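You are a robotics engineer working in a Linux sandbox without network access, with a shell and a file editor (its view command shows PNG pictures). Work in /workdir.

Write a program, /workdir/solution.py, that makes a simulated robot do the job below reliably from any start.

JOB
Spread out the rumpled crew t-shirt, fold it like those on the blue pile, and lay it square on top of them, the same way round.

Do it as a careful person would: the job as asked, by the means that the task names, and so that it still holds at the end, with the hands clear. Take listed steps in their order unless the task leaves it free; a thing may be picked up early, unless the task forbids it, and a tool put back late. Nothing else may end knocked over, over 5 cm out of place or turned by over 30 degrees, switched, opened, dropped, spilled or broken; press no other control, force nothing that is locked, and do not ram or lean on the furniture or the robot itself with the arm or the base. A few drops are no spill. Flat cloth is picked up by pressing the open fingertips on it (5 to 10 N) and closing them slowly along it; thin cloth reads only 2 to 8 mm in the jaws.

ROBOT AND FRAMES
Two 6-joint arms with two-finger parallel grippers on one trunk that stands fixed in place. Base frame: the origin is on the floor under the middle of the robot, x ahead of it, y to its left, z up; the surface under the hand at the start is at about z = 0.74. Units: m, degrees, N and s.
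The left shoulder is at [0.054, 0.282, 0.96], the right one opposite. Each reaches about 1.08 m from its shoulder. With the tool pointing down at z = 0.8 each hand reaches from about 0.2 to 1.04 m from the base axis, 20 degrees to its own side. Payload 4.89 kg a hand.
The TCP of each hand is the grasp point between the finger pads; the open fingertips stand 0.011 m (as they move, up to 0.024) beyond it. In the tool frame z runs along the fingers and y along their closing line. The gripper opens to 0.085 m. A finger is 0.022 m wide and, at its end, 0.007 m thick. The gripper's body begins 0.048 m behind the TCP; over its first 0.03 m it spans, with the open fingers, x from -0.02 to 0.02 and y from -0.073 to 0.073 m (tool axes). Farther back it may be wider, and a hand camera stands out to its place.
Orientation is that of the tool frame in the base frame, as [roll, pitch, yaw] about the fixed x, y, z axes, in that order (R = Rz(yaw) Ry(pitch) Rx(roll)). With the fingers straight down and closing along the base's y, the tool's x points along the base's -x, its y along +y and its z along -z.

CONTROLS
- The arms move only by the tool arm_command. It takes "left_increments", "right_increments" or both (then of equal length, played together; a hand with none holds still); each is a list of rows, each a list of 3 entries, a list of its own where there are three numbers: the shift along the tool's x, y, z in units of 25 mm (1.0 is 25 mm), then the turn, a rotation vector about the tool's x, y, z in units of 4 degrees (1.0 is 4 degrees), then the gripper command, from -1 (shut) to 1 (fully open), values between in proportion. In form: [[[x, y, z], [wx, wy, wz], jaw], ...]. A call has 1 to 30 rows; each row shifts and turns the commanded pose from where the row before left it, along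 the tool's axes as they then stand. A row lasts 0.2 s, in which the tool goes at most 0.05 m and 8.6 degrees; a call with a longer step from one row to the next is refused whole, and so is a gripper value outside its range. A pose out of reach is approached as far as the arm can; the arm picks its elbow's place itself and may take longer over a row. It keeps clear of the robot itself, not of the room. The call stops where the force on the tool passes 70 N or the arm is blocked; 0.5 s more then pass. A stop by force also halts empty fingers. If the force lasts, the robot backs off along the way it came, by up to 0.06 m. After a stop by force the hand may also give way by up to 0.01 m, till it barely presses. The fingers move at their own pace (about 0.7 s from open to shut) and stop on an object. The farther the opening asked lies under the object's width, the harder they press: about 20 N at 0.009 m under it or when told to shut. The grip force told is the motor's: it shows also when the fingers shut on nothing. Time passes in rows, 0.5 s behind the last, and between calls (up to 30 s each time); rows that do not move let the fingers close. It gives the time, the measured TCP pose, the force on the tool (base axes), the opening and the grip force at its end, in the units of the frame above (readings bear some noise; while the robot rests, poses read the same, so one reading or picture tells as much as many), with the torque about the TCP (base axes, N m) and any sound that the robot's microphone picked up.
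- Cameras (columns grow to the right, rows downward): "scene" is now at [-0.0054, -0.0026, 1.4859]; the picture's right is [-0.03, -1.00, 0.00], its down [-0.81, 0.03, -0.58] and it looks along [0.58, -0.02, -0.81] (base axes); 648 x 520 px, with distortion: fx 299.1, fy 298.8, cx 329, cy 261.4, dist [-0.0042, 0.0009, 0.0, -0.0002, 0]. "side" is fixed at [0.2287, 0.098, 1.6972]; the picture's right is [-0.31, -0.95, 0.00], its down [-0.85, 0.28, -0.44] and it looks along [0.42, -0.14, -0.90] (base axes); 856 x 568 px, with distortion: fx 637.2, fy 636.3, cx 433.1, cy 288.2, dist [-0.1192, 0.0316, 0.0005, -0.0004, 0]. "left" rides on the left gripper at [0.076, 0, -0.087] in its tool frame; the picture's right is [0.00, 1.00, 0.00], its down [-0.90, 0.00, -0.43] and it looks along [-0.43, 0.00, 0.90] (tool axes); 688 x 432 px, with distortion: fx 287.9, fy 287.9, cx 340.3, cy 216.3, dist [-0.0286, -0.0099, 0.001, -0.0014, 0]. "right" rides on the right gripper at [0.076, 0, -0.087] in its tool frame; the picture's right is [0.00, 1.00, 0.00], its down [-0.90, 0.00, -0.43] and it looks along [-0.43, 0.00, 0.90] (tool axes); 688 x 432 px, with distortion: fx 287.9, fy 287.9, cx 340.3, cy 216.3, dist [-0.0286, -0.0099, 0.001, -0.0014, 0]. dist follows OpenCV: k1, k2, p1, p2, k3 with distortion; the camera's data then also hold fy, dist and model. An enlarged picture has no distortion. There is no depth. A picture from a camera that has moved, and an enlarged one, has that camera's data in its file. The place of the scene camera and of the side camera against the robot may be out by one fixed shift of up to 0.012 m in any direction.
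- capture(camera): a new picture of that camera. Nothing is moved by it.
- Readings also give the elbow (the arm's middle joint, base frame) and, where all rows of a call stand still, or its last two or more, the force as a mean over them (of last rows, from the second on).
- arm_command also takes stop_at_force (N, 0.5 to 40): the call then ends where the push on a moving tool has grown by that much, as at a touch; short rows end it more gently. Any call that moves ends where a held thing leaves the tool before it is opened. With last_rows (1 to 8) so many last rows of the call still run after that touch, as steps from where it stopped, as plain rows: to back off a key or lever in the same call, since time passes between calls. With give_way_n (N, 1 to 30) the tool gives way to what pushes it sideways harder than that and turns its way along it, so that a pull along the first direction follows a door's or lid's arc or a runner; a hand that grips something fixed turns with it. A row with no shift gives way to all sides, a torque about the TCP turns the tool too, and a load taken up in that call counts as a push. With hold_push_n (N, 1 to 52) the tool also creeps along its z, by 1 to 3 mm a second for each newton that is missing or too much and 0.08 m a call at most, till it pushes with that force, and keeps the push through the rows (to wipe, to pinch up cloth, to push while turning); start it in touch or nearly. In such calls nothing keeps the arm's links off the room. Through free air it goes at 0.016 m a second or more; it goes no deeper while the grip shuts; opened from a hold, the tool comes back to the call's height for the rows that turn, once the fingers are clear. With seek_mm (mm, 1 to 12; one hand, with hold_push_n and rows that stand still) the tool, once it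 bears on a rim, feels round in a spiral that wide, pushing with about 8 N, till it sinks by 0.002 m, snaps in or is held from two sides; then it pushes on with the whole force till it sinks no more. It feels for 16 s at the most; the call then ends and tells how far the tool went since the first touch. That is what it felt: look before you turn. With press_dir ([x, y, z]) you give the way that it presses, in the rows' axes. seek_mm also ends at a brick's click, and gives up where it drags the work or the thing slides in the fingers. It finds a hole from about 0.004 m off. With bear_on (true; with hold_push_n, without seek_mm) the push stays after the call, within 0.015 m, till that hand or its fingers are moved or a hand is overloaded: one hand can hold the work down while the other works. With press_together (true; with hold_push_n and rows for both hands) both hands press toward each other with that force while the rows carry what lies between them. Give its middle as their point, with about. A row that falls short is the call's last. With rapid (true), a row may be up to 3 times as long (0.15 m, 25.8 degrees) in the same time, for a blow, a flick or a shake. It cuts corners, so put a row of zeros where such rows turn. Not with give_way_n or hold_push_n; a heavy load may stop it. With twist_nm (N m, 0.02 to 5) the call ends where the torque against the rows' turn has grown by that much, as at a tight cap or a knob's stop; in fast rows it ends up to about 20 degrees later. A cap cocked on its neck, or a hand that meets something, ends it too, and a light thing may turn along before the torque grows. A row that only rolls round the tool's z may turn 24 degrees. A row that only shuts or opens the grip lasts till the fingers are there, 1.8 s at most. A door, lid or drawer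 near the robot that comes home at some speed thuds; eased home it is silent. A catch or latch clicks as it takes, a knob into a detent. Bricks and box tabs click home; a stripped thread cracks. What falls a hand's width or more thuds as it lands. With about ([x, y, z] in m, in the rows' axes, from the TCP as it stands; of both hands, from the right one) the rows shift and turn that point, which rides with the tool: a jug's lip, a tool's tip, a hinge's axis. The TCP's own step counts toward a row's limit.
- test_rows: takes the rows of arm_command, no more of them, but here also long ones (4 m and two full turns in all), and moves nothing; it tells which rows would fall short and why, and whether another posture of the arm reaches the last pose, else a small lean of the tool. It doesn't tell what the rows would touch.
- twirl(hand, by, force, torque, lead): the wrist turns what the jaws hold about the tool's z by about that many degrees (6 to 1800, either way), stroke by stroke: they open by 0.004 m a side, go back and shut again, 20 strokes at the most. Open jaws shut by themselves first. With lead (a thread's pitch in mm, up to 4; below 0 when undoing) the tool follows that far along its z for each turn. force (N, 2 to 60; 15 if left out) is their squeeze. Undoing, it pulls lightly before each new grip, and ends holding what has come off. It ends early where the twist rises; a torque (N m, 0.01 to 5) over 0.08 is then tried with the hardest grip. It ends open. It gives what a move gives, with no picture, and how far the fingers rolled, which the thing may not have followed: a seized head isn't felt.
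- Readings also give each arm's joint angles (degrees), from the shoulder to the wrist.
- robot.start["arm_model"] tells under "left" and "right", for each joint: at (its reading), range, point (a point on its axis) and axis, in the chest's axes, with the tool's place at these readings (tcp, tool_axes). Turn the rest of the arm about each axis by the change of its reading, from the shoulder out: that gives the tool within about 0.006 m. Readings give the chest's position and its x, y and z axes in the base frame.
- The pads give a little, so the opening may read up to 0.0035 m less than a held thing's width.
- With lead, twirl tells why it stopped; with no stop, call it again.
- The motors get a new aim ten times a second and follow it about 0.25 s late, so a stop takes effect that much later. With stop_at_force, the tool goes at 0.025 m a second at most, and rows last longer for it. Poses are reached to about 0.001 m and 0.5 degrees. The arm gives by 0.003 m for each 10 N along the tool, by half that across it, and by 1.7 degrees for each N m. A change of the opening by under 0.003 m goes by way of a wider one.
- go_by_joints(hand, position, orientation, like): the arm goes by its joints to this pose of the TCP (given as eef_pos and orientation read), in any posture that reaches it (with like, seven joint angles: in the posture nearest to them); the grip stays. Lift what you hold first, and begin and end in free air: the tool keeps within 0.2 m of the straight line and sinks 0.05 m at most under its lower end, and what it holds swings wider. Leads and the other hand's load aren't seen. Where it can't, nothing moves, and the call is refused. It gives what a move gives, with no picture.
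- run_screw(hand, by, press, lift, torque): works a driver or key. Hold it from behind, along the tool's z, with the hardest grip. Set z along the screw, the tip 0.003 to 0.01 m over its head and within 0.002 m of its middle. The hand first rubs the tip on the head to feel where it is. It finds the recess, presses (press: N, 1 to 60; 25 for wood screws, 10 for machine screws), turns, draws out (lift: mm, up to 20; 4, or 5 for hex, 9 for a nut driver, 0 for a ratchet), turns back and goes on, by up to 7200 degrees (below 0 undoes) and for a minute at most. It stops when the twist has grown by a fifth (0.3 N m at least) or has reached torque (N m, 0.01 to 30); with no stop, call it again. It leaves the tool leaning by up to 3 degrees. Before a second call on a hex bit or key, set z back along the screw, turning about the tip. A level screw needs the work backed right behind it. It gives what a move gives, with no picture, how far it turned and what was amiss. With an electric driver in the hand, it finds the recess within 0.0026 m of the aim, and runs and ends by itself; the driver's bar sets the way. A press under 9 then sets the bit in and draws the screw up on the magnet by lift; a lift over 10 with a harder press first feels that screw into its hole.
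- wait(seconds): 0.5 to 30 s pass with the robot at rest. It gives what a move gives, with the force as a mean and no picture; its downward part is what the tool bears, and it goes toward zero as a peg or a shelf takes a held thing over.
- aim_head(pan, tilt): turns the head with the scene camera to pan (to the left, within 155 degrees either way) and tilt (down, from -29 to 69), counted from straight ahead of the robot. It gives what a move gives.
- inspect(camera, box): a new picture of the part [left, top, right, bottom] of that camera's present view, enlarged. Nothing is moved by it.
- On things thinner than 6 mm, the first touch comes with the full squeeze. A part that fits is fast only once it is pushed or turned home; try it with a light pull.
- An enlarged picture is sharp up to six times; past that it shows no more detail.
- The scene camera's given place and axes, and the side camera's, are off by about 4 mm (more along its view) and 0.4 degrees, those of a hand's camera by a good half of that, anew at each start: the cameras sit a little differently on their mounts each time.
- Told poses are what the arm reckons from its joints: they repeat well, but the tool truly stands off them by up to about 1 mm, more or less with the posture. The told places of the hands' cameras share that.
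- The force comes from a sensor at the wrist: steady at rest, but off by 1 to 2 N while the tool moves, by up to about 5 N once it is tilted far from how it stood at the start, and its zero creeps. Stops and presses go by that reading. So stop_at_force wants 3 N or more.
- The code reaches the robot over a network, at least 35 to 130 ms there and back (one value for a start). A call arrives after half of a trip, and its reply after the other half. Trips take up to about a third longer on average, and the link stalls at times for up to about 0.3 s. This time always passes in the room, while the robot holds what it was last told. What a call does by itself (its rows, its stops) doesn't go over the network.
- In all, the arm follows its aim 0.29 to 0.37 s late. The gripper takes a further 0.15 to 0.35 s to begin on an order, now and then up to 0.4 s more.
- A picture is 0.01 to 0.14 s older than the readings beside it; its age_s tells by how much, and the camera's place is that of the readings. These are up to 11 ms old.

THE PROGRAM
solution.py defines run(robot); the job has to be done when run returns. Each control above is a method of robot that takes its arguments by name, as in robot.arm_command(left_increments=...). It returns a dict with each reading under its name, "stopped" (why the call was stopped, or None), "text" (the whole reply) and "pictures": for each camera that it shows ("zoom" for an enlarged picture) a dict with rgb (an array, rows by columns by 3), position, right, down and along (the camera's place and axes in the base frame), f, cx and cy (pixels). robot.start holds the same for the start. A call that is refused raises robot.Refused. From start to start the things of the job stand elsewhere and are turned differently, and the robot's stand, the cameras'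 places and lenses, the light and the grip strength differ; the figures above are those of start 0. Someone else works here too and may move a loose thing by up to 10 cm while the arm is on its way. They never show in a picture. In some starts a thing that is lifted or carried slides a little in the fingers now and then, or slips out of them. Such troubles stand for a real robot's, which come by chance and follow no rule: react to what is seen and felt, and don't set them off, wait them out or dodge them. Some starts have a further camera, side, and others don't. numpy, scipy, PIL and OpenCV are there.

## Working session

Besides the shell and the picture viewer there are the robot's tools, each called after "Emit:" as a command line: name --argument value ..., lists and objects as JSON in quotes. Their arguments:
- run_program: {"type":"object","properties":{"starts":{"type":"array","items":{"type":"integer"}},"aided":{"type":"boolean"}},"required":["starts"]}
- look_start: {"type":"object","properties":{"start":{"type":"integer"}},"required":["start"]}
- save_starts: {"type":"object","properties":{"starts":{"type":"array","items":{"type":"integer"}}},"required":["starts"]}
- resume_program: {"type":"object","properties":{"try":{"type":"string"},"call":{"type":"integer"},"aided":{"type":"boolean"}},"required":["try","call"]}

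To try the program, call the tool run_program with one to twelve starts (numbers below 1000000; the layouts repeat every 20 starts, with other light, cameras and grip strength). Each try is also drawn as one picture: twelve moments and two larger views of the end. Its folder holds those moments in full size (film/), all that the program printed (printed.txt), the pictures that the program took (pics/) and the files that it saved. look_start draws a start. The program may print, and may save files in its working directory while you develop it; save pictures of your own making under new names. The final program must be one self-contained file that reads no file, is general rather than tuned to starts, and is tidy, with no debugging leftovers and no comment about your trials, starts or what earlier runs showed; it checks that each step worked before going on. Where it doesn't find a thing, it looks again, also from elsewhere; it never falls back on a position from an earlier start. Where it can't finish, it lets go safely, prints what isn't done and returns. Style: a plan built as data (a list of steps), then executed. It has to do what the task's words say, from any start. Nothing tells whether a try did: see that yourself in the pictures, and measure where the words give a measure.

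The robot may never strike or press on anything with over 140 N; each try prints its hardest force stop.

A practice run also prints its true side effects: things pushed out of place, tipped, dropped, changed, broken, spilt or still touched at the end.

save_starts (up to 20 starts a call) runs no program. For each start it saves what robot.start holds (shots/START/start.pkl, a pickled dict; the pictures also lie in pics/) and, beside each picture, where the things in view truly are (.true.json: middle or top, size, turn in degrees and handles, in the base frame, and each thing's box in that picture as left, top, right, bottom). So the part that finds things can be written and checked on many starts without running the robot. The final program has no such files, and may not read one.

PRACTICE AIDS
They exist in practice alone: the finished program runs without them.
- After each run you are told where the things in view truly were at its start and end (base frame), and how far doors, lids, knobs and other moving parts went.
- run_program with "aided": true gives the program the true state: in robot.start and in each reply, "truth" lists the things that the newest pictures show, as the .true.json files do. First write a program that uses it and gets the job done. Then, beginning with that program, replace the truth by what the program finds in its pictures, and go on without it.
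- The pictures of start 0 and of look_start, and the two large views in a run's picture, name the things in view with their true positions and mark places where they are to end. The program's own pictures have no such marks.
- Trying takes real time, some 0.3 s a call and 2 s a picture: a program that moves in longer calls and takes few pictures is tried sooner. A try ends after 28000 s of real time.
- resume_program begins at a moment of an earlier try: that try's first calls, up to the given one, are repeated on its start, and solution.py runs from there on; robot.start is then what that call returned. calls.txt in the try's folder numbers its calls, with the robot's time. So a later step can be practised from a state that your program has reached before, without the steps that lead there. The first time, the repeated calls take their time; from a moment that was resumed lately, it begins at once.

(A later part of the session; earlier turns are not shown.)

View /workdir/v/a.png

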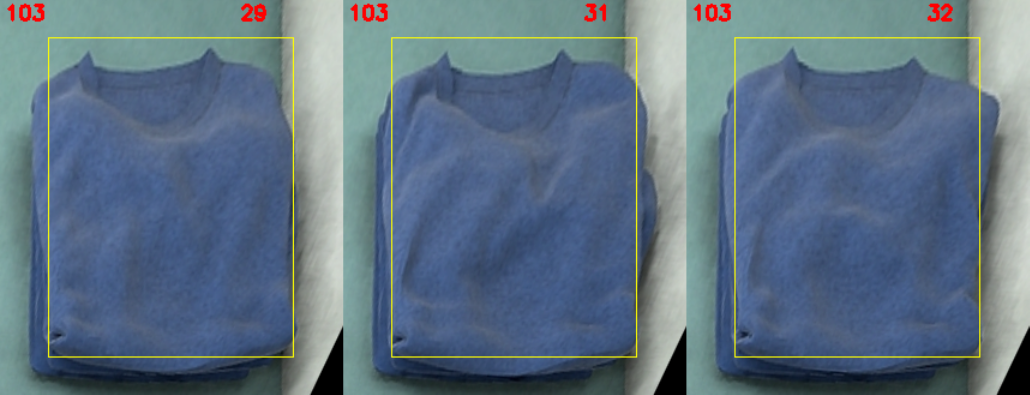

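```bash
cd /workdir/dev; wc -l src/*.py; cat build.sh; cat src/a_head.py src/b_arms.py
```

```text
  274 src/a_head.py
  168 src/b_arms.py
  112 src/c_scene.py
    6 src/centres.py
  435 src/d_steps.py
    5 src/v1.py
    1 src/var.py
   33 src/x1.py
   23 src/x2.py
   28 src/x3.py
   20 src/x4.py
   63 src/z_debug.py
 1168 total
#!/bin/bash
cd /workdir/dev/src
cat a_head.py b_arms.py c_scene.py d_steps.py > /workdir/dev/prog.py
cat /workdir/dev/prog.py "$@" > /workdir/solution.py
python -m pyflakes /workdir/dev/prog.py 2>/dev/null; python -c "import ast;ast.parse(open('/workdir/solution.py').read())"
"""Spread a rumpled t-shirt, fold it like those on the pile and lay it on top of them.

The shirt is shaken out by its hem and laid flat, both sides are folded onto its back, the hem is
folded up to the shoulders, and the packet is turned over onto the pile. Each step measures the
outline of the cloth in a top view made from the head camera, and checks its own result there.
Lengths are in metres and angles in degrees; a heading counts from the base's x axis to the left.
"""
from collections import namedtuple

import cv2
import numpy as np
from scipy.optimize import least_squares
from scipy.spatial.transform import Rotation

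HANDS = ("left", "right")
TABLE_Z = 0.74
TABLE_THICKNESS = 0.03
FULL_OPENING = 0.085
FINGER_LENGTH = 0.023        # from the TCP to the tips of nearly shut fingers
FINGER_HALF_WIDTH = 0.011
CELL = 0.002                 # of the top view


class Trouble(Exception):
    """A step cannot go on as planned."""


# ---------------------------------------------------------------- geometry

def unit(heading):
    return np.array([np.cos(np.radians(heading)), np.sin(np.radians(heading))])


def heading_of(vector):
    return float(np.degrees(np.arctan2(vector[1], vector[0])))


class Line(namedtuple("Line", "point normal")):
    """A straight edge in the table plane, with its normal pointing out of the shape."""

    @property
    def heading(self):
        return heading_of(self.normal)

    def offset(self, points):
        return (np.asarray(points) - self.point) @ self.normal

    def moved(self, outward):
        return Line(self.point + outward * self.normal, self.normal)

    def foot(self, point):
        return point - self.offset(point) * self.normal

    def meet(self, other):
        normals = np.array([self.normal, other.normal])
        return np.linalg.solve(normals, [self.point @ self.normal, other.point @ other.normal])


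def extreme(points, heading):
    return points[np.argmax(points @ unit(heading))]


def rim(points, heading, part=(0.0, 1.0)):
    """The outermost points toward a heading, over a part of the shape's breadth (from its right)."""
    along = points @ unit(heading + 90)
    low, high = along.min() + np.ptp(along) * np.array(part)
    points, along = points[(along >= low) & (along <= high)], along[(along >= low) & (along <= high)]
    bins = np.floor(along / (2 * CELL)).astype(int)
    order = np.lexsort((-(points @ unit(heading)), bins))
    return points[order[np.unique(bins[order], return_index=True)[1]]]


def edge(points, heading, part=(0.1, 0.9)):
    """The line that best fits that rim; bumps and notches count little."""
    outer = rim(points, heading, part)
    along, out = outer @ unit(heading + 90), outer @ unit(heading)
    middle = along.mean()
    fit = least_squares(lambda q: q[0] + q[1] * (along - middle) - out, [np.median(out), 0.0],
                        loss="soft_l1", f_scale=CELL).x
    point = fit[0] * unit(heading) + middle * unit(heading + 90)
    return Line(point, unit(heading - np.degrees(np.arctan(fit[1]))))


# ---------------------------------------------------------------- seeing

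class Lens:
    """The camera of a picture, set right by a shift and a small turn (six numbers)."""

    def __init__(self, picture, correction=(0.0,) * 6):
        self.picture = picture
        self.place = np.array(picture["position"]) + correction[:3]
        axes = np.array([picture[name] for name in ("right", "down", "along")]).T
        self.axes = Rotation.from_rotvec(correction[3:]).as_matrix() @ axes

    def pixel(self, points):
        seen = (np.asarray(points) - self.place) @ self.axes
        flat = seen[..., :2] / np.maximum(seen[..., 2:], 1e-3)
        picture = self.picture
        return flat * [picture["f"], picture.get("fy", picture["f"])] + [picture["cx"], picture["cy"]]

    def sample(self, points):
        u, v = np.moveaxis(self.pixel(points).astype(np.float32), -1, 0)
        return cv2.remap(np.ascontiguousarray(self.picture["rgb"]), u, v, cv2.INTER_LINEAR)


def find_pads(picture, position, rotation):
    """Where the grey pads of a shut hand are, and the pixel at which they show; None if they do not."""
    grain = 0.0005
    across, along = np.meshgrid(np.arange(-0.05, 0.05, grain), np.arange(-0.06, 0.06, grain))
    face = position + np.stack([np.full_like(across, FINGER_HALF_WIDTH), across, along], -1) @ rotation.T
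    lens = Lens(picture)
    brightness = np.log(lens.sample(face).mean(2, dtype=np.float32) + 8)
    y, z = np.meshgrid(np.arange(-24, 25) * grain, np.arange(-42, 27) * grain)
    pattern = ((abs(y) < 0.0057) & (abs(y) > 0.0008) & (z > -0.0125)).astype(np.float32)
    _, score, _, (column, row) = cv2.minMaxLoc(cv2.matchTemplate(brightness, pattern, cv2.TM_CCOEFF_NORMED))
    if score < 0.65:
        return None
    return position + FINGER_HALF_WIDTH * rotation[:, 0], lens.pixel(face[row + 42, column + 24])


def fit_correction(sightings):
    """The correction of the head camera that puts the pads where they were seen."""
    spread = np.array([0.008] * 3 + [np.radians(0.4)] * 3)

    def misfit(correction):
        errors = [(Lens(picture, correction).pixel(point) - pixel) / picture["f"] / 0.001
                  for picture, point, pixel in sightings]
        return np.r_[np.ravel(errors), correction / spread]

    return least_squares(misfit, np.zeros(6), x_scale=spread, loss="soft_l1").x


def tint(rgb):
    """Blue against green and green against red, as logarithms: the same in light and shade."""
    red, green, blue = np.moveaxis(np.log(np.asarray(rgb, np.float32) + 6), -1, 0)
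    return blue - green, green - red


def table_green(picture):
    """Tint and brightness of the table: a pale green beside the grey that fills most of a wide picture."""
    smooth = cv2.GaussianBlur(picture["rgb"].astype(np.float32), (0, 0), 1.0)
    (blueness, greenness), brightness = tint(smooth), smooth.mean(2)
    lit = brightness > 30
    green = lit & (abs(blueness - np.median(blueness[lit])) < 0.1) & (abs(greenness - np.median(greenness[lit]) - 0.2) < 0.08)
    if green.mean() < 0.005:
        raise Trouble("the table is not in view")
    return [np.median(channel[green]) for channel in (blueness, greenness, brightness)]


def disc(radius):
    size = 2 * int(round(radius / CELL)) + 1
    return cv2.getStructuringElement(cv2.MORPH_ELLIPSE, (size, size))


def morph(mask, operation, radius):
    return cv2.morphologyEx(mask.astype(np.uint8), operation, disc(radius)) > 0


def area(mask):
    return mask.sum() * CELL ** 2


def squareness(mask):
    """The share of its bounding rectangle that a mask fills."""
    _, (a, b), _ = cv2.minAreaRect(np.argwhere(mask).astype(np.float32))
    return mask.sum() / (a * b)


def patches(mask, least_area):
    """The connected parts of a mask with their holes filled, largest first."""
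    contours = cv2.findContours(mask.astype(np.uint8), cv2.RETR_EXTERNAL, cv2.CHAIN_APPROX_NONE)[0]
    large = sorted((c for c in contours if cv2.contourArea(c) * CELL ** 2 >= least_area), key=cv2.contourArea)
    return [cv2.drawContours(np.zeros(mask.shape, np.uint8), [c], 0, 1, -1) > 0 for c in reversed(large)]


class TopView:
    """A picture laid onto the table plane, split into blue cloth and bare green table."""

    GRID = np.stack(np.meshgrid(np.arange(0.15, 1.35, CELL), np.arange(-0.8, 0.7, CELL), indexing="ij"), -1)

    def __init__(self, lens, green):
        self.eye = lens.place
        rgb = lens.sample(np.dstack([self.GRID, np.full(self.GRID.shape[:2], TABLE_Z)]))
        smooth = cv2.GaussianBlur(rgb.astype(np.float32), (0, 0), 0.8)
        blueness, greenness = tint(smooth)
        blueness, greenness, brightness = blueness - green[0], greenness - green[1], smooth.mean(2)
        bare = (abs(blueness) < 0.12) & (abs(greenness) < 0.11) & (brightness > 0.45 * green[2])
        self.bare = morph(bare, cv2.MORPH_OPEN, 0.002)
        self.glare = morph(smooth.max(2) > 225, cv2.MORPH_DILATE, 0.004)
        blue = (blueness > 0.19) & (blueness - greenness > 0.27)
        self.cloth = morph(morph(blue, cv2.MORPH_CLOSE, 0.002), cv2.MORPH_OPEN, 0.002)

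    def uncovered(self, mask):
        """The area of the mask in which the table shows; glare on the arms has its colour too."""
        return area(morph(mask & self.bare & ~self.glare, cv2.MORPH_OPEN, 0.004))

    def outline(self, mask):
        return self.GRID[mask & ~morph(mask, cv2.MORPH_ERODE, CELL)]

    def raised(self, points, height):
        """Where points of this view truly are if they lie that high above the table."""
        return self.eye[:2] + (points - self.eye[:2]) * (1 - height / (self.eye[2] - TABLE_Z))


Table = namedtuple("Table", "front back left right")


def find_table(view):
    """The edges of the green table; walls stand along its back and its right side."""
    parts = patches(morph(view.bare | view.cloth, cv2.MORPH_CLOSE, 0.01), 0.3)
    if not parts:
        raise Trouble("the table is not in view")
    points = view.outline(parts[0])
    bare = view.GRID[view.bare & parts[0]]
    return Table(front=edge(view.raised(points, -TABLE_THICKNESS), 180, (0.15, 0.7)).point[0],
                 back=edge(points, 0).point[0], left=edge(points, 90).point[1],
                 right=np.percentile(rim(bare, -90)[:, 1], 10))


class Pile(namedtuple("Pile", "centre heading length width height mask")):
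    """The folded shirts; the heading points to their collar, and the mask is their outline in the top view."""

    @property
    def left(self):
        return self.centre[1] + (self.width * abs(unit(self.heading)[0])
                                 + self.length * abs(unit(self.heading)[1])) / 2


def find_pile(view, height, near=None):
    """The pile is the blue patch that fills its bounding rectangle best; None if there is no such."""
    for radius in (CELL, 0.01, 0.02, 0.035):
        for part in sorted(patches(morph(view.cloth, cv2.MORPH_OPEN, radius), 0.06), key=squareness)[::-1]:
            astray = near is not None and np.linalg.norm(view.GRID[part].mean(0) - near) > 0.16
            if squareness(part) > 0.88 and area(part) < 0.135 and not astray:
                mask = morph(part, cv2.MORPH_DILATE, radius / 2 - CELL / 2) & (view.cloth | part)
                return measure_pile(view, mask, height)
    return None


def follow_pile(view, pile):
    """The pile as it lies now; it stays where it was unless bare table shows in its place."""
    if view.uncovered(pile.mask) < 0.001:
        return pile
    found = find_pile(view, pile.height, pile.centre)
    if found and abs(found.length - pile.length) < 0.015 and abs(found.width - pile.width) < 0.015:
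        return found
    span = int(0.12 / CELL)
    around = morph(pile.mask, cv2.MORPH_DILATE, 0.01) & ~pile.mask
    pattern = around.astype(np.float32) - 3 * pile.mask.astype(np.float32)
    fit = cv2.matchTemplate(np.pad(view.bare.astype(np.float32), span), pattern, cv2.TM_CCORR)
    cells = np.array(np.unravel_index(fit.argmax(), fit.shape)) - span
    return pile._replace(centre=pile.centre + cells * CELL, mask=np.roll(pile.mask, cells, (0, 1)))


def measure_pile(view, mask, height):
    """Seen from the head, the left outline is the pile's foot, the others belong to its top shirt."""
    points = view.outline(mask)
    left = edge(points, 90, (0.3, 0.85))
    left = edge(points, left.heading, (0.2, 0.85)).moved(CELL)
    upper = view.raised(points, 0.75 * height)
    right = edge(upper, left.heading + 180, (0.15, 0.8)).moved(CELL)
    heading = heading_of(left.normal - right.normal) - 90
    near = edge(upper, heading + 180, (0.15, 0.85)).moved(CELL)
    collar = extreme(view.raised(points, 0.5 * height), heading)
    foot = (near.meet(left) + near.meet(right)) / 2
    length = (collar - foot) @ unit(heading) + 3 * CELL
    centre = foot + unit(heading) * length / 2
    return Pile(centre, heading, length, -left.offset(centre) - right.offset(centre), height, mask)


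def loose_cloth(view, pile_mask, least_area):
    """The blue patches beside the pile, largest first."""
    beside = view.cloth & ~morph(pile_mask, cv2.MORPH_DILATE, 0.004)
    return patches(morph(beside, cv2.MORPH_OPEN, 0.004), least_area)


# ---------------------------------------------------------------- moving

class Pose(namedtuple("Pose", "x y z closing lean tilt opening")):
    """A hand, by the middle of its fingertips.

    The fingers close along the heading `closing`. They lean toward closing - 90, which keeps both
    tips level (the hand camera is then underneath; with a negative lean it is on top), and they
    tilt toward closing.
    """
    DOWN = np.diag([-1.0, 1.0, -1.0])

    @classmethod
    def over(cls, xy, height, closing, lean=0.0, tilt=0.0, opening=0.0):
        return cls(xy[0], xy[1], TABLE_Z + height, closing, lean, tilt, opening)

    @property
    def xy(self):
        return np.array(self[:2])

    @property
    def rotation(self):
        angles = [self.closing - 90, self.tilt, -self.lean]
        return Rotation.from_euler("ZXY", angles, degrees=True).as_matrix() @ self.DOWN

    @property
    def tcp(self):
        return np.array(self[:3]) - FINGER_LENGTH * self.rotation[:, 2]

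    def shifted(self, xy=(0.0, 0.0), up=0.0, **others):
        return self._replace(x=self.x + xy[0], y=self.y + xy[1], z=self.z + up, **others)

    def toward(self, other, share):
        return Pose(*(np.array(self) + share * (np.array(other) - np.array(self))))


def angle_between(a, b):
    return np.degrees(Rotation.from_matrix(a.rotation.T @ b.rotation).magnitude())


def divide(start, ways, stride, turn):
    """Cut the ways of both hands into equally many pieces, none longer than stride and turn."""
    pieces = {hand: [] for hand in ways}
    now = dict(start)
    for index in range(max(map(len, ways.values()))):
        goal = {hand: way[min(index, len(way) - 1)] for hand, way in ways.items()}
        count = 1
        for hand in ways:
            samples = [now[hand].toward(goal[hand], share) for share in np.linspace(0, 1, 5)]
            for a, b in zip(samples, samples[1:]):
                count = max(count, 4 * np.linalg.norm(b.tcp - a.tcp) / stride, 4 * angle_between(a, b) / turn)
        count = int(np.ceil(count))
        for hand in ways:
            pieces[hand] += [now[hand].toward(goal[hand], (k + 1) / count) for k in range(count)]
        now.update(goal)
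    return pieces


def rows(start, poses):
    """The increments that take a hand through the poses."""
    result = []
    for a, b in zip([start] + poses, poses):
        shift = a.rotation.T @ (b.tcp - a.tcp) / 0.025
        twist = Rotation.from_matrix(a.rotation.T @ b.rotation).as_rotvec(degrees=True) / 4
        result.append([shift.tolist(), twist.tolist(), float(np.clip(2 * b.opening / FULL_OPENING - 1, -1, 1))])
    return result


class Arms:
    """Both arms; a way is a list of poses for each hand that moves."""

    def __init__(self, robot):
        self.robot = robot
        self.readings = robot.start
        self.aim = {hand: Pose(0, 0, 0, 90, 0, 0, self.readings[hand + "_grip_width"]) for hand in HANDS}
        self.trail = []          # the poses that both hands have passed since they took up the cloth

    def pose(self, hand):
        rotation = Rotation.from_euler("xyz", self.readings[hand + "_orientation"], degrees=True).as_matrix()
        yaw, tilt, pitch = Rotation.from_matrix(rotation @ Pose.DOWN).as_euler("ZXY", degrees=True)
        tips = np.array(self.readings[hand + "_eef_pos"]) + FINGER_LENGTH * rotation[:, 2]
        aim = self.aim[hand]
        closing = aim.closing + (yaw + 90 - aim.closing + 180) % 360 - 180
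        return Pose(*tips, closing, -pitch, tilt, aim.opening)

    def poses(self):
        return {hand: self.pose(hand) for hand in HANDS}

    def holds(self, hand):
        return self.aim[hand].opening == 0 and self.readings[hand + "_grip_width"] > 0.001

    def can(self, stages):
        """Whether the arms can go through all these ways, one after the other."""
        start = self.poses()
        now, whole = dict(start), {hand: [] for hand in HANDS}
        for ways in stages:
            pieces = divide(now, {hand: ways.get(hand, [now[hand]]) for hand in HANDS}, 1.0, 120)
            for hand in HANDS:
                whole[hand] += pieces[hand]
                now[hand] = pieces[hand][-1]
        kept = np.unique(np.linspace(0, len(whole["left"]) - 1, 30).round().astype(int))
        try:
            reply = self.robot.test_rows(**{hand + "_increments": rows(start[hand], [whole[hand][k] for k in kept])
                                            for hand in HANDS})
        except self.robot.Refused:
            return False
        return "every row is in reach" in reply["text"]

    def play(self, pieces, **options):
        """One call of at most 30 rows; gives the reason why it ended early, if it did."""
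        start, carrying = self.poses(), any(map(self.holds, HANDS))
        increments = {hand + "_increments": rows(start[hand], poses) for hand, poses in pieces.items()}
        self.readings = self.robot.arm_command(**increments, **options)
        short = [value for name, value in self.readings.items() if "out of reach" in name]
        stopped = self.readings["stopped"] or (short and f"out of reach at {short[0]}")
        passed = [{**start, **dict(zip(pieces, poses))} for poses in zip(*pieces.values())]
        if stopped:
            gaps = [sum(np.linalg.norm(poses[hand].tcp - self.readings[hand + "_eef_pos"]) for hand in pieces)
                    for poses in passed]
            passed = passed[:np.argmin(gaps) + 1]
        self.aim = passed[-1]
        self.trail = self.trail + [start] + passed if carrying else []
        return stopped

    def move(self, ways, stride=0.045, holding=()):
        pieces = divide(self.poses(), ways, stride, 7.8)
        for first in range(0, len(next(iter(pieces.values()))), 30):
            stopped = self.play({hand: poses[first:first + 30] for hand, poses in pieces.items()})
            for hand in holding:
                if not self.holds(hand):
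                    raise Trouble(f"the cloth slipped out of the {hand} hand")
            if stopped:
                raise Trouble(f"the arms stopped: {stopped}")

    def pinch(self, hands):
        """Press the open fingertips on what lies under them, and shut them along it."""
        steep = all(abs(self.pose(hand).lean) <= 36 for hand in hands)
        for group in [hands] if steep else [[hand] for hand in hands]:
            options = {"hold_push_n": 6}
            if not steep:
                options["press_dir"] = (-self.pose(group[0]).rotation[2]).tolist()
            self.play({hand: [self.pose(hand)] * 5 for hand in group}, **options)
            self.play({hand: [self.pose(hand)._replace(opening=0.0)] * 2 for hand in group}, **options)
        for hand in hands:
            if not self.holds(hand):
                raise Trouble(f"the {hand} hand did not catch the cloth")

    def open(self, opening):
        self.play({hand: [pose._replace(opening=opening)] for hand, pose in self.poses().items()})

    def set_down(self):
        """Carry what the hands still hold back to where it was taken up, and let it go there."""
        back = {hand: [poses[hand].shifted(up=0.01, opening=self.aim[hand].opening) for poses in self.trail[::-1]]
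                for hand in HANDS}
        try:
            if self.trail and any(map(self.holds, HANDS)):
                self.move(back, 0.05)
        except Trouble as trouble:
            print("while setting the shirt down,", trouble)
        self.open(0.035)

    def feel_down(self, hand, depth):
        """Lower the hand until it touches; gives the height of its tips above the table."""
        start = self.pose(hand)
        if not self.play(divide({hand: start}, {hand: [start.shifted(up=-depth)]}, 0.02, 8), stop_at_force=4):
            raise Trouble("nothing was felt under the hand")
        return self.pose(hand).z - TABLE_Z
```

```bash
cd /workdir/dev; cat src/c_scene.py
```

```text
# ---------------------------------------------------------------- keeping track of the table

PARKED = {"left": Pose(0.62, 0.42, 1.08, 90, 0, 0, 0.0), "right": Pose(0.60, -0.36, 1.08, 90, 0, 0, 0.0)}
UNDER_SHELF = 0.98           # the highest that the fingertips go over the back of the table
HEAD_AIMS = ((-5, 52), (-15, 45), (10, 45), (-5, 62), (-5, 38))


def gateway(hand, pose):
    """The pose through which a hand comes from its parking place to this one, and goes back."""
    return PARKED[hand].toward(pose, 0.25)._replace(z=UNDER_SHELF, opening=pose.opening)


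class Scene:
    """What the head camera has last shown of the table, the pile and the shirt."""

    def __init__(self, robot, arms):
        self.robot, self.arms = robot, arms
        self.correction = np.zeros(6)
        self.head = self.green = self.view = self.table = self.pile = None
        self.mask = self.shirt = None        # the loose shirt in the top view, and its outline
        self.span = self.leans = None        # of the hands, as they took up the cloth

    def aim(self, pan, tilt):
        self.robot.aim_head(pan=pan, tilt=tilt)
        self.head = Lens(self.robot.capture(camera="scene")["pictures"]["scene"])

    def zoom(self, pixels):
        height, width = self.head.picture["rgb"].shape[:2]
        box = np.clip(np.round(np.r_[pixels.min(0), pixels.max(0)]), 0, [width, height] * 2)
        return self.robot.inspect(camera="scene", box=box.astype(int).tolist())["pictures"]["zoom"]

    def table_picture(self):
        table = self.table
        return self.zoom(self.head.pixel([[x, y, TABLE_Z] for x in (table.front - 0.03, table.back + 0.03)
                                          for y in (table.right - 0.02, table.left + 0.13)]))

    def glance(self):
        return TopView(Lens(self.table_picture(), self.correction), self.green)

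    def survey(self):
        """Find the table and the pile, calibrate the head camera, and feel how high the pile is."""
        self.arms.move({hand: [PARKED[hand]] for hand in HANDS})
        for pan, tilt in HEAD_AIMS:
            self.aim(pan, tilt)
            try:
                self.green = table_green(self.head.picture)
                self.table = find_table(TopView(self.head, self.green))
                self.pile = find_pile(self.glance(), 0.04)
            except Trouble:
                continue
            if self.pile:
                break
        else:
            raise Trouble("the table with the pile was not found")
        self.calibrate()
        above = Pose.over(self.pile.centre + [0.0, 0.06], 0.11, 90)
        self.arms.move({"left": [gateway("left", PARKED["left"]), PARKED["left"]], "right": [above]})
        height = self.arms.feel_down("right", 0.11)
        self.park()
        self.view = self.glance()
        self.table = find_table(self.view)
        self.pile = find_pile(self.view, height) or self.pile

    def calibrate(self):
        """Show the finger pads to the head camera at the near and the far side of the table."""
        sightings = []
        for x in (0.47, 0.80):
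            poses = {}
            for hand, y in zip(HANDS, (0.25, -0.25)):
                sight = np.array([x, y, TABLE_Z + 0.14]) - self.head.place
                steepness = heading_of([np.hypot(*sight[:2]), -sight[2]])
                poses[hand] = [Pose.over((x, y), 0.12, heading_of(sight) + 90, -max(0, steepness - 35))]
            self.arms.move(poses)
            for pose in self.arms.poses().values():
                picture = self.zoom(self.head.pixel(pose[:3]) + [[-40, -32], [40, 32]])
                found = find_pads(picture, pose.tcp, pose.rotation)
                if found:
                    sightings.append((picture, *found))
        self.correction = fit_correction(sightings)

    def park(self):
        """Take the hands out of the view."""
        ways = {}
        for hand, pose in self.arms.poses().items():
            if np.linalg.norm(pose.tcp - PARKED[hand].tcp) > 0.01:
                clear = pose.toward(PARKED[hand], 0.04)._replace(z=max(pose.z, TABLE_Z + 0.12), opening=pose.opening)
                ways[hand] = [clear, gateway(hand, clear), PARKED[hand]]
        if ways:
            self.arms.move(ways)

    def find_shirt(self):
        """Find the pile and the loose shirt anew, with the head turned elsewhere if need be."""
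        self.park()
        for aim in (None, *HEAD_AIMS[::-1]):
            if aim:
                self.aim(*aim)
            self.view = self.glance()
            self.pile = follow_pile(self.view, self.pile)
            found = loose_cloth(self.view, self.pile.mask, 0.05)
            if found:
                self.mask, self.shirt = found[0], self.view.outline(found[0])
                return
        raise Trouble("the shirt is not to be seen on the table")

    def is_unchanged(self, margin):
        """Whether the shirt still covers its place, but for a margin and the cloth near the fingers."""
        untouched = morph(self.mask, cv2.MORPH_ERODE, margin)
        for pose in self.arms.poses().values():
            untouched &= np.linalg.norm(TopView.GRID - pose.xy, axis=-1) > 0.09
        return self.glance().uncovered(untouched) < 0.0012
```

```bash
cd /workdir/dev; cat src/d_steps.py
```

```text
# ---------------------------------------------------------------- actions

class Move(namedtuple("Move", "ways stride holding", defaults=(0.045, ()))):
    def perform(self, scene):
        scene.arms.move(self.ways, self.stride, self.holding)


class Foresee(Move):
    """A move of the next stage, which has to be in reach too."""

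    def perform(self, scene):
        pass


class Pinch(namedtuple("Pinch", "hands")):
    def perform(self, scene):
        scene.arms.pinch(self.hands)


class Release(namedtuple("Release", "opening")):
    def perform(self, scene):
        scene.arms.open(self.opening)


class Confirm(namedtuple("Confirm", "margin")):
    def perform(self, scene):
        if not scene.is_unchanged(self.margin):
            raise Trouble("the shirt does not lie where it was seen")


def drawn_back(pose, distance):
    back = -distance * pose.rotation[:, 2]
    return pose.shifted(back, up=back[2])


def hover(pose):
    return drawn_back(pose, 0.04).shifted(up=0.035)


def touch(spots, holding=()):
    """From hovering over the spots to holding the cloth there."""
    ways = {hand: [drawn_back(pose, 0.004).shifted(up=0.007)] for hand, pose in spots.items()}
    return [Move(ways, 0.035, holding), Pinch(tuple(spots))]


def pick_up(spots, others=()):
    """From the parking places to holding the cloth at the spots; the pinch itself draws the cloth in a little."""
    ways = {hand: [gateway(hand, pose), hover(pose).shifted(up=0.03), hover(pose)] for hand, pose in spots.items()}
    return [Move({**dict(others), **ways}), Confirm(0.002), *touch(spots), Confirm(0.022)]


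def put_down(ends, opening, sweep):
    """Open where the hands have ended, and slip out from under the cloth."""
    ways = {hand: [pose.shifted(sweep, up=up, opening=opening) for up in (0.02, 0.06)] for hand, pose in ends.items()}
    return [Release(opening), Move(ways, 0.04)]


def last(ways):
    return {hand: way[-1] for hand, way in ways.items()}


def by_hand(pairs):
    """Ways from pairs of poses for the left and the right hand."""
    return dict(zip(HANDS, map(list, zip(*pairs))))


def arc(start, end, height, count=12):
    """The way of a flap that is turned over."""
    times = np.arange(1, count + 1) / count
    shares = (times + 0.5 - 0.5 * np.cos(np.pi * times)) / 2
    return [start.toward(end, share).shifted(up=height * np.sin(np.pi * time)) for time, share in zip(times, shares)]


def forward_tilt(pose, angle):
    """A hand that closes along x, tilted to point away from the robot and high enough for that."""
    return pose._replace(tilt=angle * np.sign(unit(pose.closing)[0]), z=pose.z + 0.001 * max(0, angle - 30))


# ---------------------------------------------------------------- spreading

HEM_SPAN = 0.41              # between the hands, for the hem to be straight but not stretched
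HEM_BAND = 0.027             # the band curls, so it is gripped this far in


def hem_corners(shirt):
    """The two corners that lie away from the robot, and the heading in which they do."""
    heading = 0.0
    for _ in range(3):
        left, right = extreme(shirt, heading + 45), extreme(shirt, heading - 45)
        heading = heading_of(left - right) - 90
    return left, right, heading


def shows_hem(scene):
    scene.find_shirt()
    left, right, _ = hem_corners(scene.shirt)
    return 0.6 < np.linalg.norm(left - right) / HEM_SPAN < 1.2 and area(scene.mask) > 1.2 * scene.pile.length * scene.pile.width


def grip_hem(scene):
    left, right, heading = hem_corners(scene.shirt)
    back, across = -HEM_BAND * unit(heading), 0.02 * unit(heading + 90)
    for turn, lean in ((0, 0), (15, 15), (25, 30), (45, 30), (70, 30)):
        yield pick_up({"left": Pose.over(left + back - across, 0, heading + turn, lean, opening=0.045),
                       "right": Pose.over(right + back + across, 0, heading + 180 - turn, lean, opening=0.045)})


def lay_flat(scene):
    """Let the shirt hang in front of the table, and draw it on over the edge, which smooths it."""
    table = scene.table
    middle = (scene.pile.left + table.left + 0.05) / 2

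    def both(depth, height, tilt=0):
        return [forward_tilt(Pose.over((table.front + depth, middle + side * HEM_SPAN / 2), height, closing), tilt)
                for side, closing in ((1, 0), (-1, 180))]

    lifted = [pose.shifted(up=0.06) for pose in scene.arms.poses().values()]
    off = min(-0.03, 0.44 - table.front)
    hanging = by_hand([lifted, both(0.30, 0.34), both(min(0.12, 0.46 - table.front), 0.66), both(off, 0.66),
                       both(off, 0.34), both(0.06, 0.11)])
    for tilt, lack in ((30, 0), (30, 0.02), (30, 0.04), (45, 0.04), (45, 0.055), (55, 0.055), (60, 0.075)):
        depth = table.back - table.front - 0.05 - lack
        drawing = by_hand([both(0.2, 0.04), both(depth - 0.1, 0.03, tilt), both(depth, 0.02, tilt)])
        yield [Move(hanging, 0.045, HANDS), Move(drawing, 0.04, HANDS), *put_down(last(drawing), 0.03, (0.005, 0))]


Body = namedtuple("Body", "middle width length")


def measure_body(shirt):
    """The middle line of the spread shirt, from the straight sides between its sleeves and its hem."""
    heading = 0.0
    for _ in range(2):
        left, right = edge(shirt, heading + 90, (0.12, 0.5)), edge(shirt, heading - 90, (0.5, 0.88))
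        heading = heading_of(left.normal - right.normal) - 90
    middle = Line((left.point + right.point) / 2, unit(heading + 90))
    return Body(middle, middle.offset(left.point) - middle.offset(right.point), np.ptp(shirt @ unit(heading)))


def is_spread(scene):
    scene.find_shirt()
    body = measure_body(scene.shirt)
    filled = area(scene.mask) > 0.96 * body.width * body.length
    return filled and body.width > HEM_SPAN and body.length > 1.5 * scene.pile.length


# ---------------------------------------------------------------- folding the sides

TAPER_FAR = 0.014
TAPER_NEAR = 0.026
SHOULDER_EXTRA = 0.022
INSET = 0.057
HALF_EXTRA = 0.014
ROLL = 15


def first_crease(scene):
    """Its ends at the shoulder and the hem, half the pile's width left of the shirt's middle, and its heading."""
    crease = measure_body(scene.shirt).middle.moved(scene.pile.width / 2)
    heading = crease.heading - 90
    near, far = (line.foot(extreme(scene.shirt[abs(line.offset(scene.shirt)) < 0.006], way))
                 for line, way in ((crease, heading + 180), (crease.moved(-TAPER_FAR), heading)))
    near = near + max(0.015, scene.table.front + 0.014 - near[0]) * unit(heading)
    return near, far - 0.036 * unit(heading), heading


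def grip_shoulder(scene):
    """The right hand takes the shoulder aside; where the hem is too far off, it first pulls the shirt nearer."""
    near, far, heading = first_crease(scene)
    scene.span = np.linalg.norm(far - near) + 0.014
    shoulder = Pose.over(near, 0, heading + 90, opening=0.04)
    holding = shoulder._replace(opening=0.0)
    for pull in (0.0, 0.03, 0.05, 0.07, 0.09, 0.12):
        drawn = -pull * unit(heading)
        hem = Pose.over(far + drawn, 0, heading + 90, 28, opening=0.04)
        waiting = PARKED["left"].toward(hem, 0.6)._replace(y=PARKED["left"].y, z=TABLE_Z + 0.16, opening=hem.opening)
        aside = [holding.shifted(up=0.02), holding.shifted(drawn, up=0.02), holding.shifted(drawn + (0.01, 0), up=0.05),
                 holding.shifted((0.06 - pull, -0.15), up=0.08, closing=105)]
        yield [*pick_up({"right": shoulder}, {"left": [gateway("left", hem), waiting]}),
               Move({"right": aside}, 0.03, ("right",)), Foresee({"left": [hover(hem), hem]})]


def grip_crease_at_hem(scene):
    """The end of the crease has moved as the hem's left corner has."""
    _, far, heading = first_crease(scene)
    view, corner = scene.glance(), extreme(scene.shirt, heading + 45)
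    cloth = view.GRID[morph(view.cloth, cv2.MORPH_OPEN, 0.004)]
    cloth = cloth[np.linalg.norm(cloth - corner, axis=1) < 0.2]
    if not len(cloth):
        raise Trouble("the hem's corner is not to be seen")
    for lean in (28, 35, 45):
        hem = Pose.over(far + extreme(cloth, heading + 45) - corner, 0, heading + 90, lean, opening=0.04)
        yield [Move({"left": [hover(hem)]}, 0.045, ("right",)), *touch({"left": hem}, ("right",))]


def turn_over(scene):
    """Hung by the crease, the side falls behind the shirt; that is then laid across the table, face down."""
    table, held = scene.table, scene.arms.poses()
    half = scene.span / 2
    middle = scene.pile.left + 0.065 + half
    crease = min(table.front + 0.52, 0.96) - table.front

    def both(depth, height, yaw=0, tilt=0):
        centre, arm = np.array([table.front + depth, middle]), half * unit(90 + yaw)
        return [forward_tilt(Pose.over(centre + arm, height, 180 + yaw, held["left"].lean * yaw / -110), tilt),
                forward_tilt(Pose.over(centre - arm, height, 180 + yaw), tilt)]

    lifted = [held["left"].shifted((-0.01, 0), up=0.06), held["right"]]
    nearer = max(0.0, table.front - 0.38)
    turning = by_hand([lifted, both(0.32 - nearer, 0.16, -62), both(0.25 - nearer, 0.26, -40),
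                       both(0.18 - nearer, 0.36, -20), both(0.12 - nearer, 0.48), both(-0.01, 0.48)])
    for tilt in (0, 15, 30, 45):
        laying = by_hand([both(-0.01, 0.39), both(0.10, 0.36), both(crease - 0.08, 0.05, 0, tilt),
                          both(crease - 0.01, 0.02, 0, tilt)])
        yield [Move(turning, 0.04, HANDS), Move(laying, 0.03, HANDS), *put_down(last(laying), 0.025, (0.02, 0))]


Strip = namedtuple("Strip", "far near hem collar heading")


def measure_strip(scene):
    """The shirt as it lies across the table, its hem to the left and a crease at the far side."""
    far = edge(scene.view.raised(scene.shirt, 0.013), 0, (0.15, 0.9))
    far = edge(scene.view.raised(scene.shirt, 0.013), far.heading, (0.15, 0.9)).moved(CELL / 2)
    heading = far.heading - np.degrees(TAPER_FAR / scene.span)
    near = edge(scene.shirt, heading + 180, (0.08, 0.5))
    hem = edge(scene.shirt, heading + 90, (0.15, 0.7))
    collar = extreme(scene.view.raised(scene.shirt, 0.015), heading - 90)
    return Strip(far, near, hem, collar, heading)


def has_first_side_folded(scene):
    scene.find_shirt()
    strip = measure_strip(scene)
    parallel = abs((strip.near.heading - strip.heading) % 360 - 180) < 6
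    straight = -strip.hem.offset(strip.collar) > 1.7 * scene.pile.length
    return parallel and straight and 0.05 < -strip.far.offset(strip.near.point) - scene.pile.width < 0.14


def fold_second_side(scene):
    """The near side goes over by its hem corner and its sleeve, as far as makes the pile's width."""
    strip = measure_strip(scene)
    away, heading = unit(strip.heading), strip.heading
    corner = strip.near.moved(-0.01).meet(strip.hem.moved(-0.025))
    upper = scene.shirt[strip.hem.offset(scene.shirt) < -0.35]
    outer = upper[upper @ away < (upper @ away).min() + 0.006].mean(0)
    sleeve = outer + max(0.008, scene.table.front + 0.024 - outer[0]) * away
    mirror = strip.far.moved(-scene.pile.width - SHOULDER_EXTRA)
    spots = {hand: Pose.over(spot, 0, heading + 180, opening=0.04) for hand, spot in zip(HANDS, (corner, sleeve))}
    ways = {}
    for hand, spot in spots.items():
        share = 1 + strip.hem.offset(spot.xy) / -strip.hem.offset(strip.collar)
        way = -2 * mirror.moved(share * (TAPER_FAR + TAPER_NEAR)).offset(spot.xy)
        start = spot.shifted(up=0.002, opening=0.0)
        ways[hand] = arc(start, start.shifted(way * away, up=0.014), 0.37 * way)
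    yield [*pick_up(spots), Move(ways, 0.035, HANDS), *put_down(last(ways), 0.022, 0.025 * away)]


def has_both_sides_folded(scene):
    scene.find_shirt()
    width = np.ptp(scene.view.raised(scene.shirt, 0.01) @ unit(measure_strip(scene).heading))
    return abs(width - scene.pile.width) < 0.035 and squareness(scene.mask) > 0.85


# ---------------------------------------------------------------- halving and stacking

def fold_hem_up(scene):
    """The hem goes over toward the shoulders, as far as makes the pile's length."""
    strip = measure_strip(scene)
    heading, down = strip.heading, unit(strip.heading + 90)
    grips = strip.hem.moved(-0.023)
    far, near = strip.far.moved(-0.004).meet(grips), strip.near.moved(-0.007).meet(grips)
    mirror = Line(strip.collar, down).moved(scene.pile.length + HALF_EXTRA)
    for turn, slant, lean, tilt in ((0, -35, -25, 0), (0, -35, -35, 0), (-15, -35, -35, -15), (-25, -35, -45, -25),
                                    (-25, -45, -45, -25), (-30, -55, -55, -30)):
        spots = {"left": Pose.over(far, 0, heading + 180, opening=0.05),
                 "right": Pose.over(near, 0, heading + turn, slant, opening=0.05)}
        starts = {hand: spot.shifted(up=0.002, opening=0.0) for hand, spot in spots.items()}
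        ends = {"left": starts["left"].shifted(-0.007 * strip.far.normal, lean=lean, tilt=tilt),
                "right": starts["right"].shifted(0.007 * strip.far.normal, closing=heading)}
        ways = {hand: arc(starts[hand], end.shifted(-2 * mirror.offset(end.xy) * down, up=0.022), 0.2)
                for hand, end in ends.items()}
        yield [*pick_up(spots), Move(ways, 0.035, HANDS), *put_down(last(ways), 0.03, -0.02 * down)]


Packet = namedtuple("Packet", "spine near far collar_tips")


def measure_packet(scene):
    """The folded shirt on the table; it bulges at its spine, which lies to the left."""
    spine = edge(scene.view.raised(scene.shirt, 0.02), 90, (0.15, 0.85))
    low = scene.view.raised(scene.shirt, 0.004)
    near = edge(low, spine.heading + 90, (0.1, 0.6))
    far = edge(scene.view.raised(scene.shirt, 0.035), spine.heading - 90, (0.4, 0.9))
    return Packet(spine, near, far, np.array([extreme(low, near.heading + turn) for turn in (78, 102)]))


def is_halved(scene):
    """The packet gains some length when it is hung up and laid down again."""
    scene.find_shirt()
    packet = measure_packet(scene)
    lack = scene.pile.length + packet.spine.offset(packet.collar_tips).min()
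    return -0.015 < lack < 0.06 and squareness(scene.mask) > 0.8


def grip_spine(scene):
    """The grips are square to the collar, and far enough in to hold the folded sides shut as well."""
    packet = measure_packet(scene)
    line = packet.spine.moved(-0.013)
    middle = (packet.near.meet(line) + packet.far.meet(line)) / 2
    heading = line.heading + np.clip(heading_of(middle - packet.collar_tips.mean(0)) - line.heading, -4, 4)
    arm = (scene.pile.width / 2 - INSET) * unit(heading + 90)
    for left, right in ((33, -33), (40, -33), (45, -45), (55, -55)):
        yield pick_up({"left": Pose.over(middle + arm, 0, heading, left, -20, 0.06),
                       "right": Pose.over(middle - arm, 0, heading + 180, right, 0, 0.06)})


def holding_spine(scene, place, height, yaw, tilts, roll=1.0):
    """Both hands; rolled toward each other, they keep the hanging sides from swinging open."""
    arm = scene.span / 2 * unit(180 + yaw)
    return [Pose.over(place + arm, height, 90 + yaw, scene.leans[0] + roll * ROLL, tilts[0]),
            Pose.over(place - arm, height, 270 + yaw, scene.leans[1] + roll * ROLL, tilts[1])]


def lift_packet(scene):
    """Hung by its spine, the packet is turned so that its hem half faces the robot."""
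    left, right = scene.arms.poses().values()
    start, yaw = (left.xy + right.xy) / 2, left.closing - 90
    scene.span, scene.leans = np.linalg.norm(left.xy - right.xy), (left.lean, right.lean)
    x = min(scene.pile.centre[0] + 0.08, 0.70)
    lifting = [holding_spine(scene, start + (0, -0.04), 0.10, yaw, (-18, 0), 0.5),
               holding_spine(scene, start + (-0.02, -0.14), 0.26, yaw, (-12, 0)),
               holding_spine(scene, np.array([x, start[1] - 0.2]), 0.40, -15, (-5, 0)),
               holding_spine(scene, np.array([x, scene.pile.centre[1] + 0.17]), 0.42, -50, (15, -10))]
    yield [Move(by_hand(lifting), 0.03, HANDS)]


def lay_on_pile(scene):
    """The collar touches down at the far end of the pile, and the spine is drawn to its near end."""
    pile = scene.pile = follow_pile(scene.glance(), scene.pile)
    along, yaw = unit(pile.heading), pile.heading - 90

    def both(depth, height, tilts, sideways=0.0, roll=1.0):
        place = pile.centre + (depth - pile.length / 2) * along + (0, 0.002 + sideways)
        return holding_spine(scene, place, pile.height + height, yaw, tilts, roll)

    for tilt, aside in ((45, 0), (55, 0), (65, 0), (80, 0), (80, 0.025), (80, 0.05), (80, 0.075), (80, 0.1), (80, 0.125)):
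        ways = by_hand([both(0.27, 0.38, (tilt - 10, -25), 0.04 + aside),
                        both(0.37, 0.365, (tilt, -30), aside),
                        both(0.37, 0.325, (tilt, -30), aside),
                        both(0.342, 0.27, (tilt - 5, -30), 0.5 * aside),
                        both(0.28, 0.215, (tilt - 12, -25)),
                        both(0.085, 0.045, (30, -10), roll=0),
                        both(0.033, 0.03, (20, 3), roll=0)])
        ends = last(ways)
        leave = {"left": [ends["left"].shifted(-0.02 * along, up=up, opening=0.035) for up in (0.02, 0.1)],
                 "right": [ends["right"].shifted(-0.015 * along, up=up, tilt=10, opening=0.035) for up in (0.02, 0.1)]}
        yield [Move(ways, 0.025, HANDS), Release(0.035), Move(leave, 0.04)]


def overhang(view, pile):
    """How far the cloth that has come onto the pile reaches beyond its edges; None if none has."""
    cloth = np.any(patches(morph(view.cloth, cv2.MORPH_OPEN, 0.004), 0.01), axis=0)
    fresh = view.GRID[cloth & ~morph(pile.mask, cv2.MORPH_DILATE, 0.006)]
    if len(fresh) * CELL ** 2 < 0.001:
        return None
    points = view.raised(fresh, pile.height + 0.015) - pile.centre
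    return max(abs(points @ unit(pile.heading)).max() - pile.length / 2,
               abs(points @ unit(pile.heading + 90)).max() - pile.width / 2)


def is_stacked(scene):
    scene.park()
    beyond = overhang(scene.glance(), scene.pile)
    return beyond is not None and beyond < 0.03


# ---------------------------------------------------------------- the plan

Step = namedtuple("Step", "name is_ready stages is_done")

PLAN = [
    Step("spread the shirt out", shows_hem, (grip_hem, lay_flat), is_spread),
    Step("fold the first side", is_spread, (grip_shoulder, grip_crease_at_hem, turn_over), has_first_side_folded),
    Step("fold the second side", has_first_side_folded, (fold_second_side,), has_both_sides_folded),
    Step("fold the hem up", has_both_sides_folded, (fold_hem_up,), is_halved),
    Step("lay the shirt square on the pile", is_halved, (grip_spine, lift_packet, lay_on_pile), is_stacked),
]
SPARE_TRIES = 6


def carry_out(stage, scene):
    """A stage offers lists of actions, the gentlest first; the first that the arms can reach is done."""
    for actions in stage(scene):
        if scene.arms.can([action.ways for action in actions if isinstance(action, Move)]):
            for action in actions:
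                action.perform(scene)
            return
    raise Trouble("the shirt is out of the arms' reach")


def attempt(step, scene):
    """Do a step, and see whether it worked; after any trouble the shirt is put back and let go."""
    try:
        for stage in step.stages:
            carry_out(stage, scene)
    except (Trouble, scene.robot.Refused) as trouble:
        print(f"{step.name}: {trouble}")
        scene.arms.set_down()
    return step.is_done(scene)


def run(robot):
    scene = Scene(robot, Arms(robot))
    to_do, failures = PLAN, 0
    try:
        scene.survey()
        if not to_do[0].is_ready(scene):
            raise Trouble("the shirt's hem is not to be seen")
        while to_do:
            if attempt(to_do[0], scene):
                to_do = to_do[1:]
                continue
            failures += 1
            if failures > SPARE_TRIES:
                raise Trouble("too many tries have failed")
            if not to_do[0].is_ready(scene):
                if not PLAN[0].is_ready(scene):
                    raise Trouble("the shirt does not lie as it should, and its hem is not to be seen")
                to_do = PLAN
        print("The shirt is folded and lies on the pile.")
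    except (Trouble, robot.Refused) as trouble:
        print(f"Stopped: {trouble}. Not done: {'; '.join(step.name for step in to_do)}.")
```

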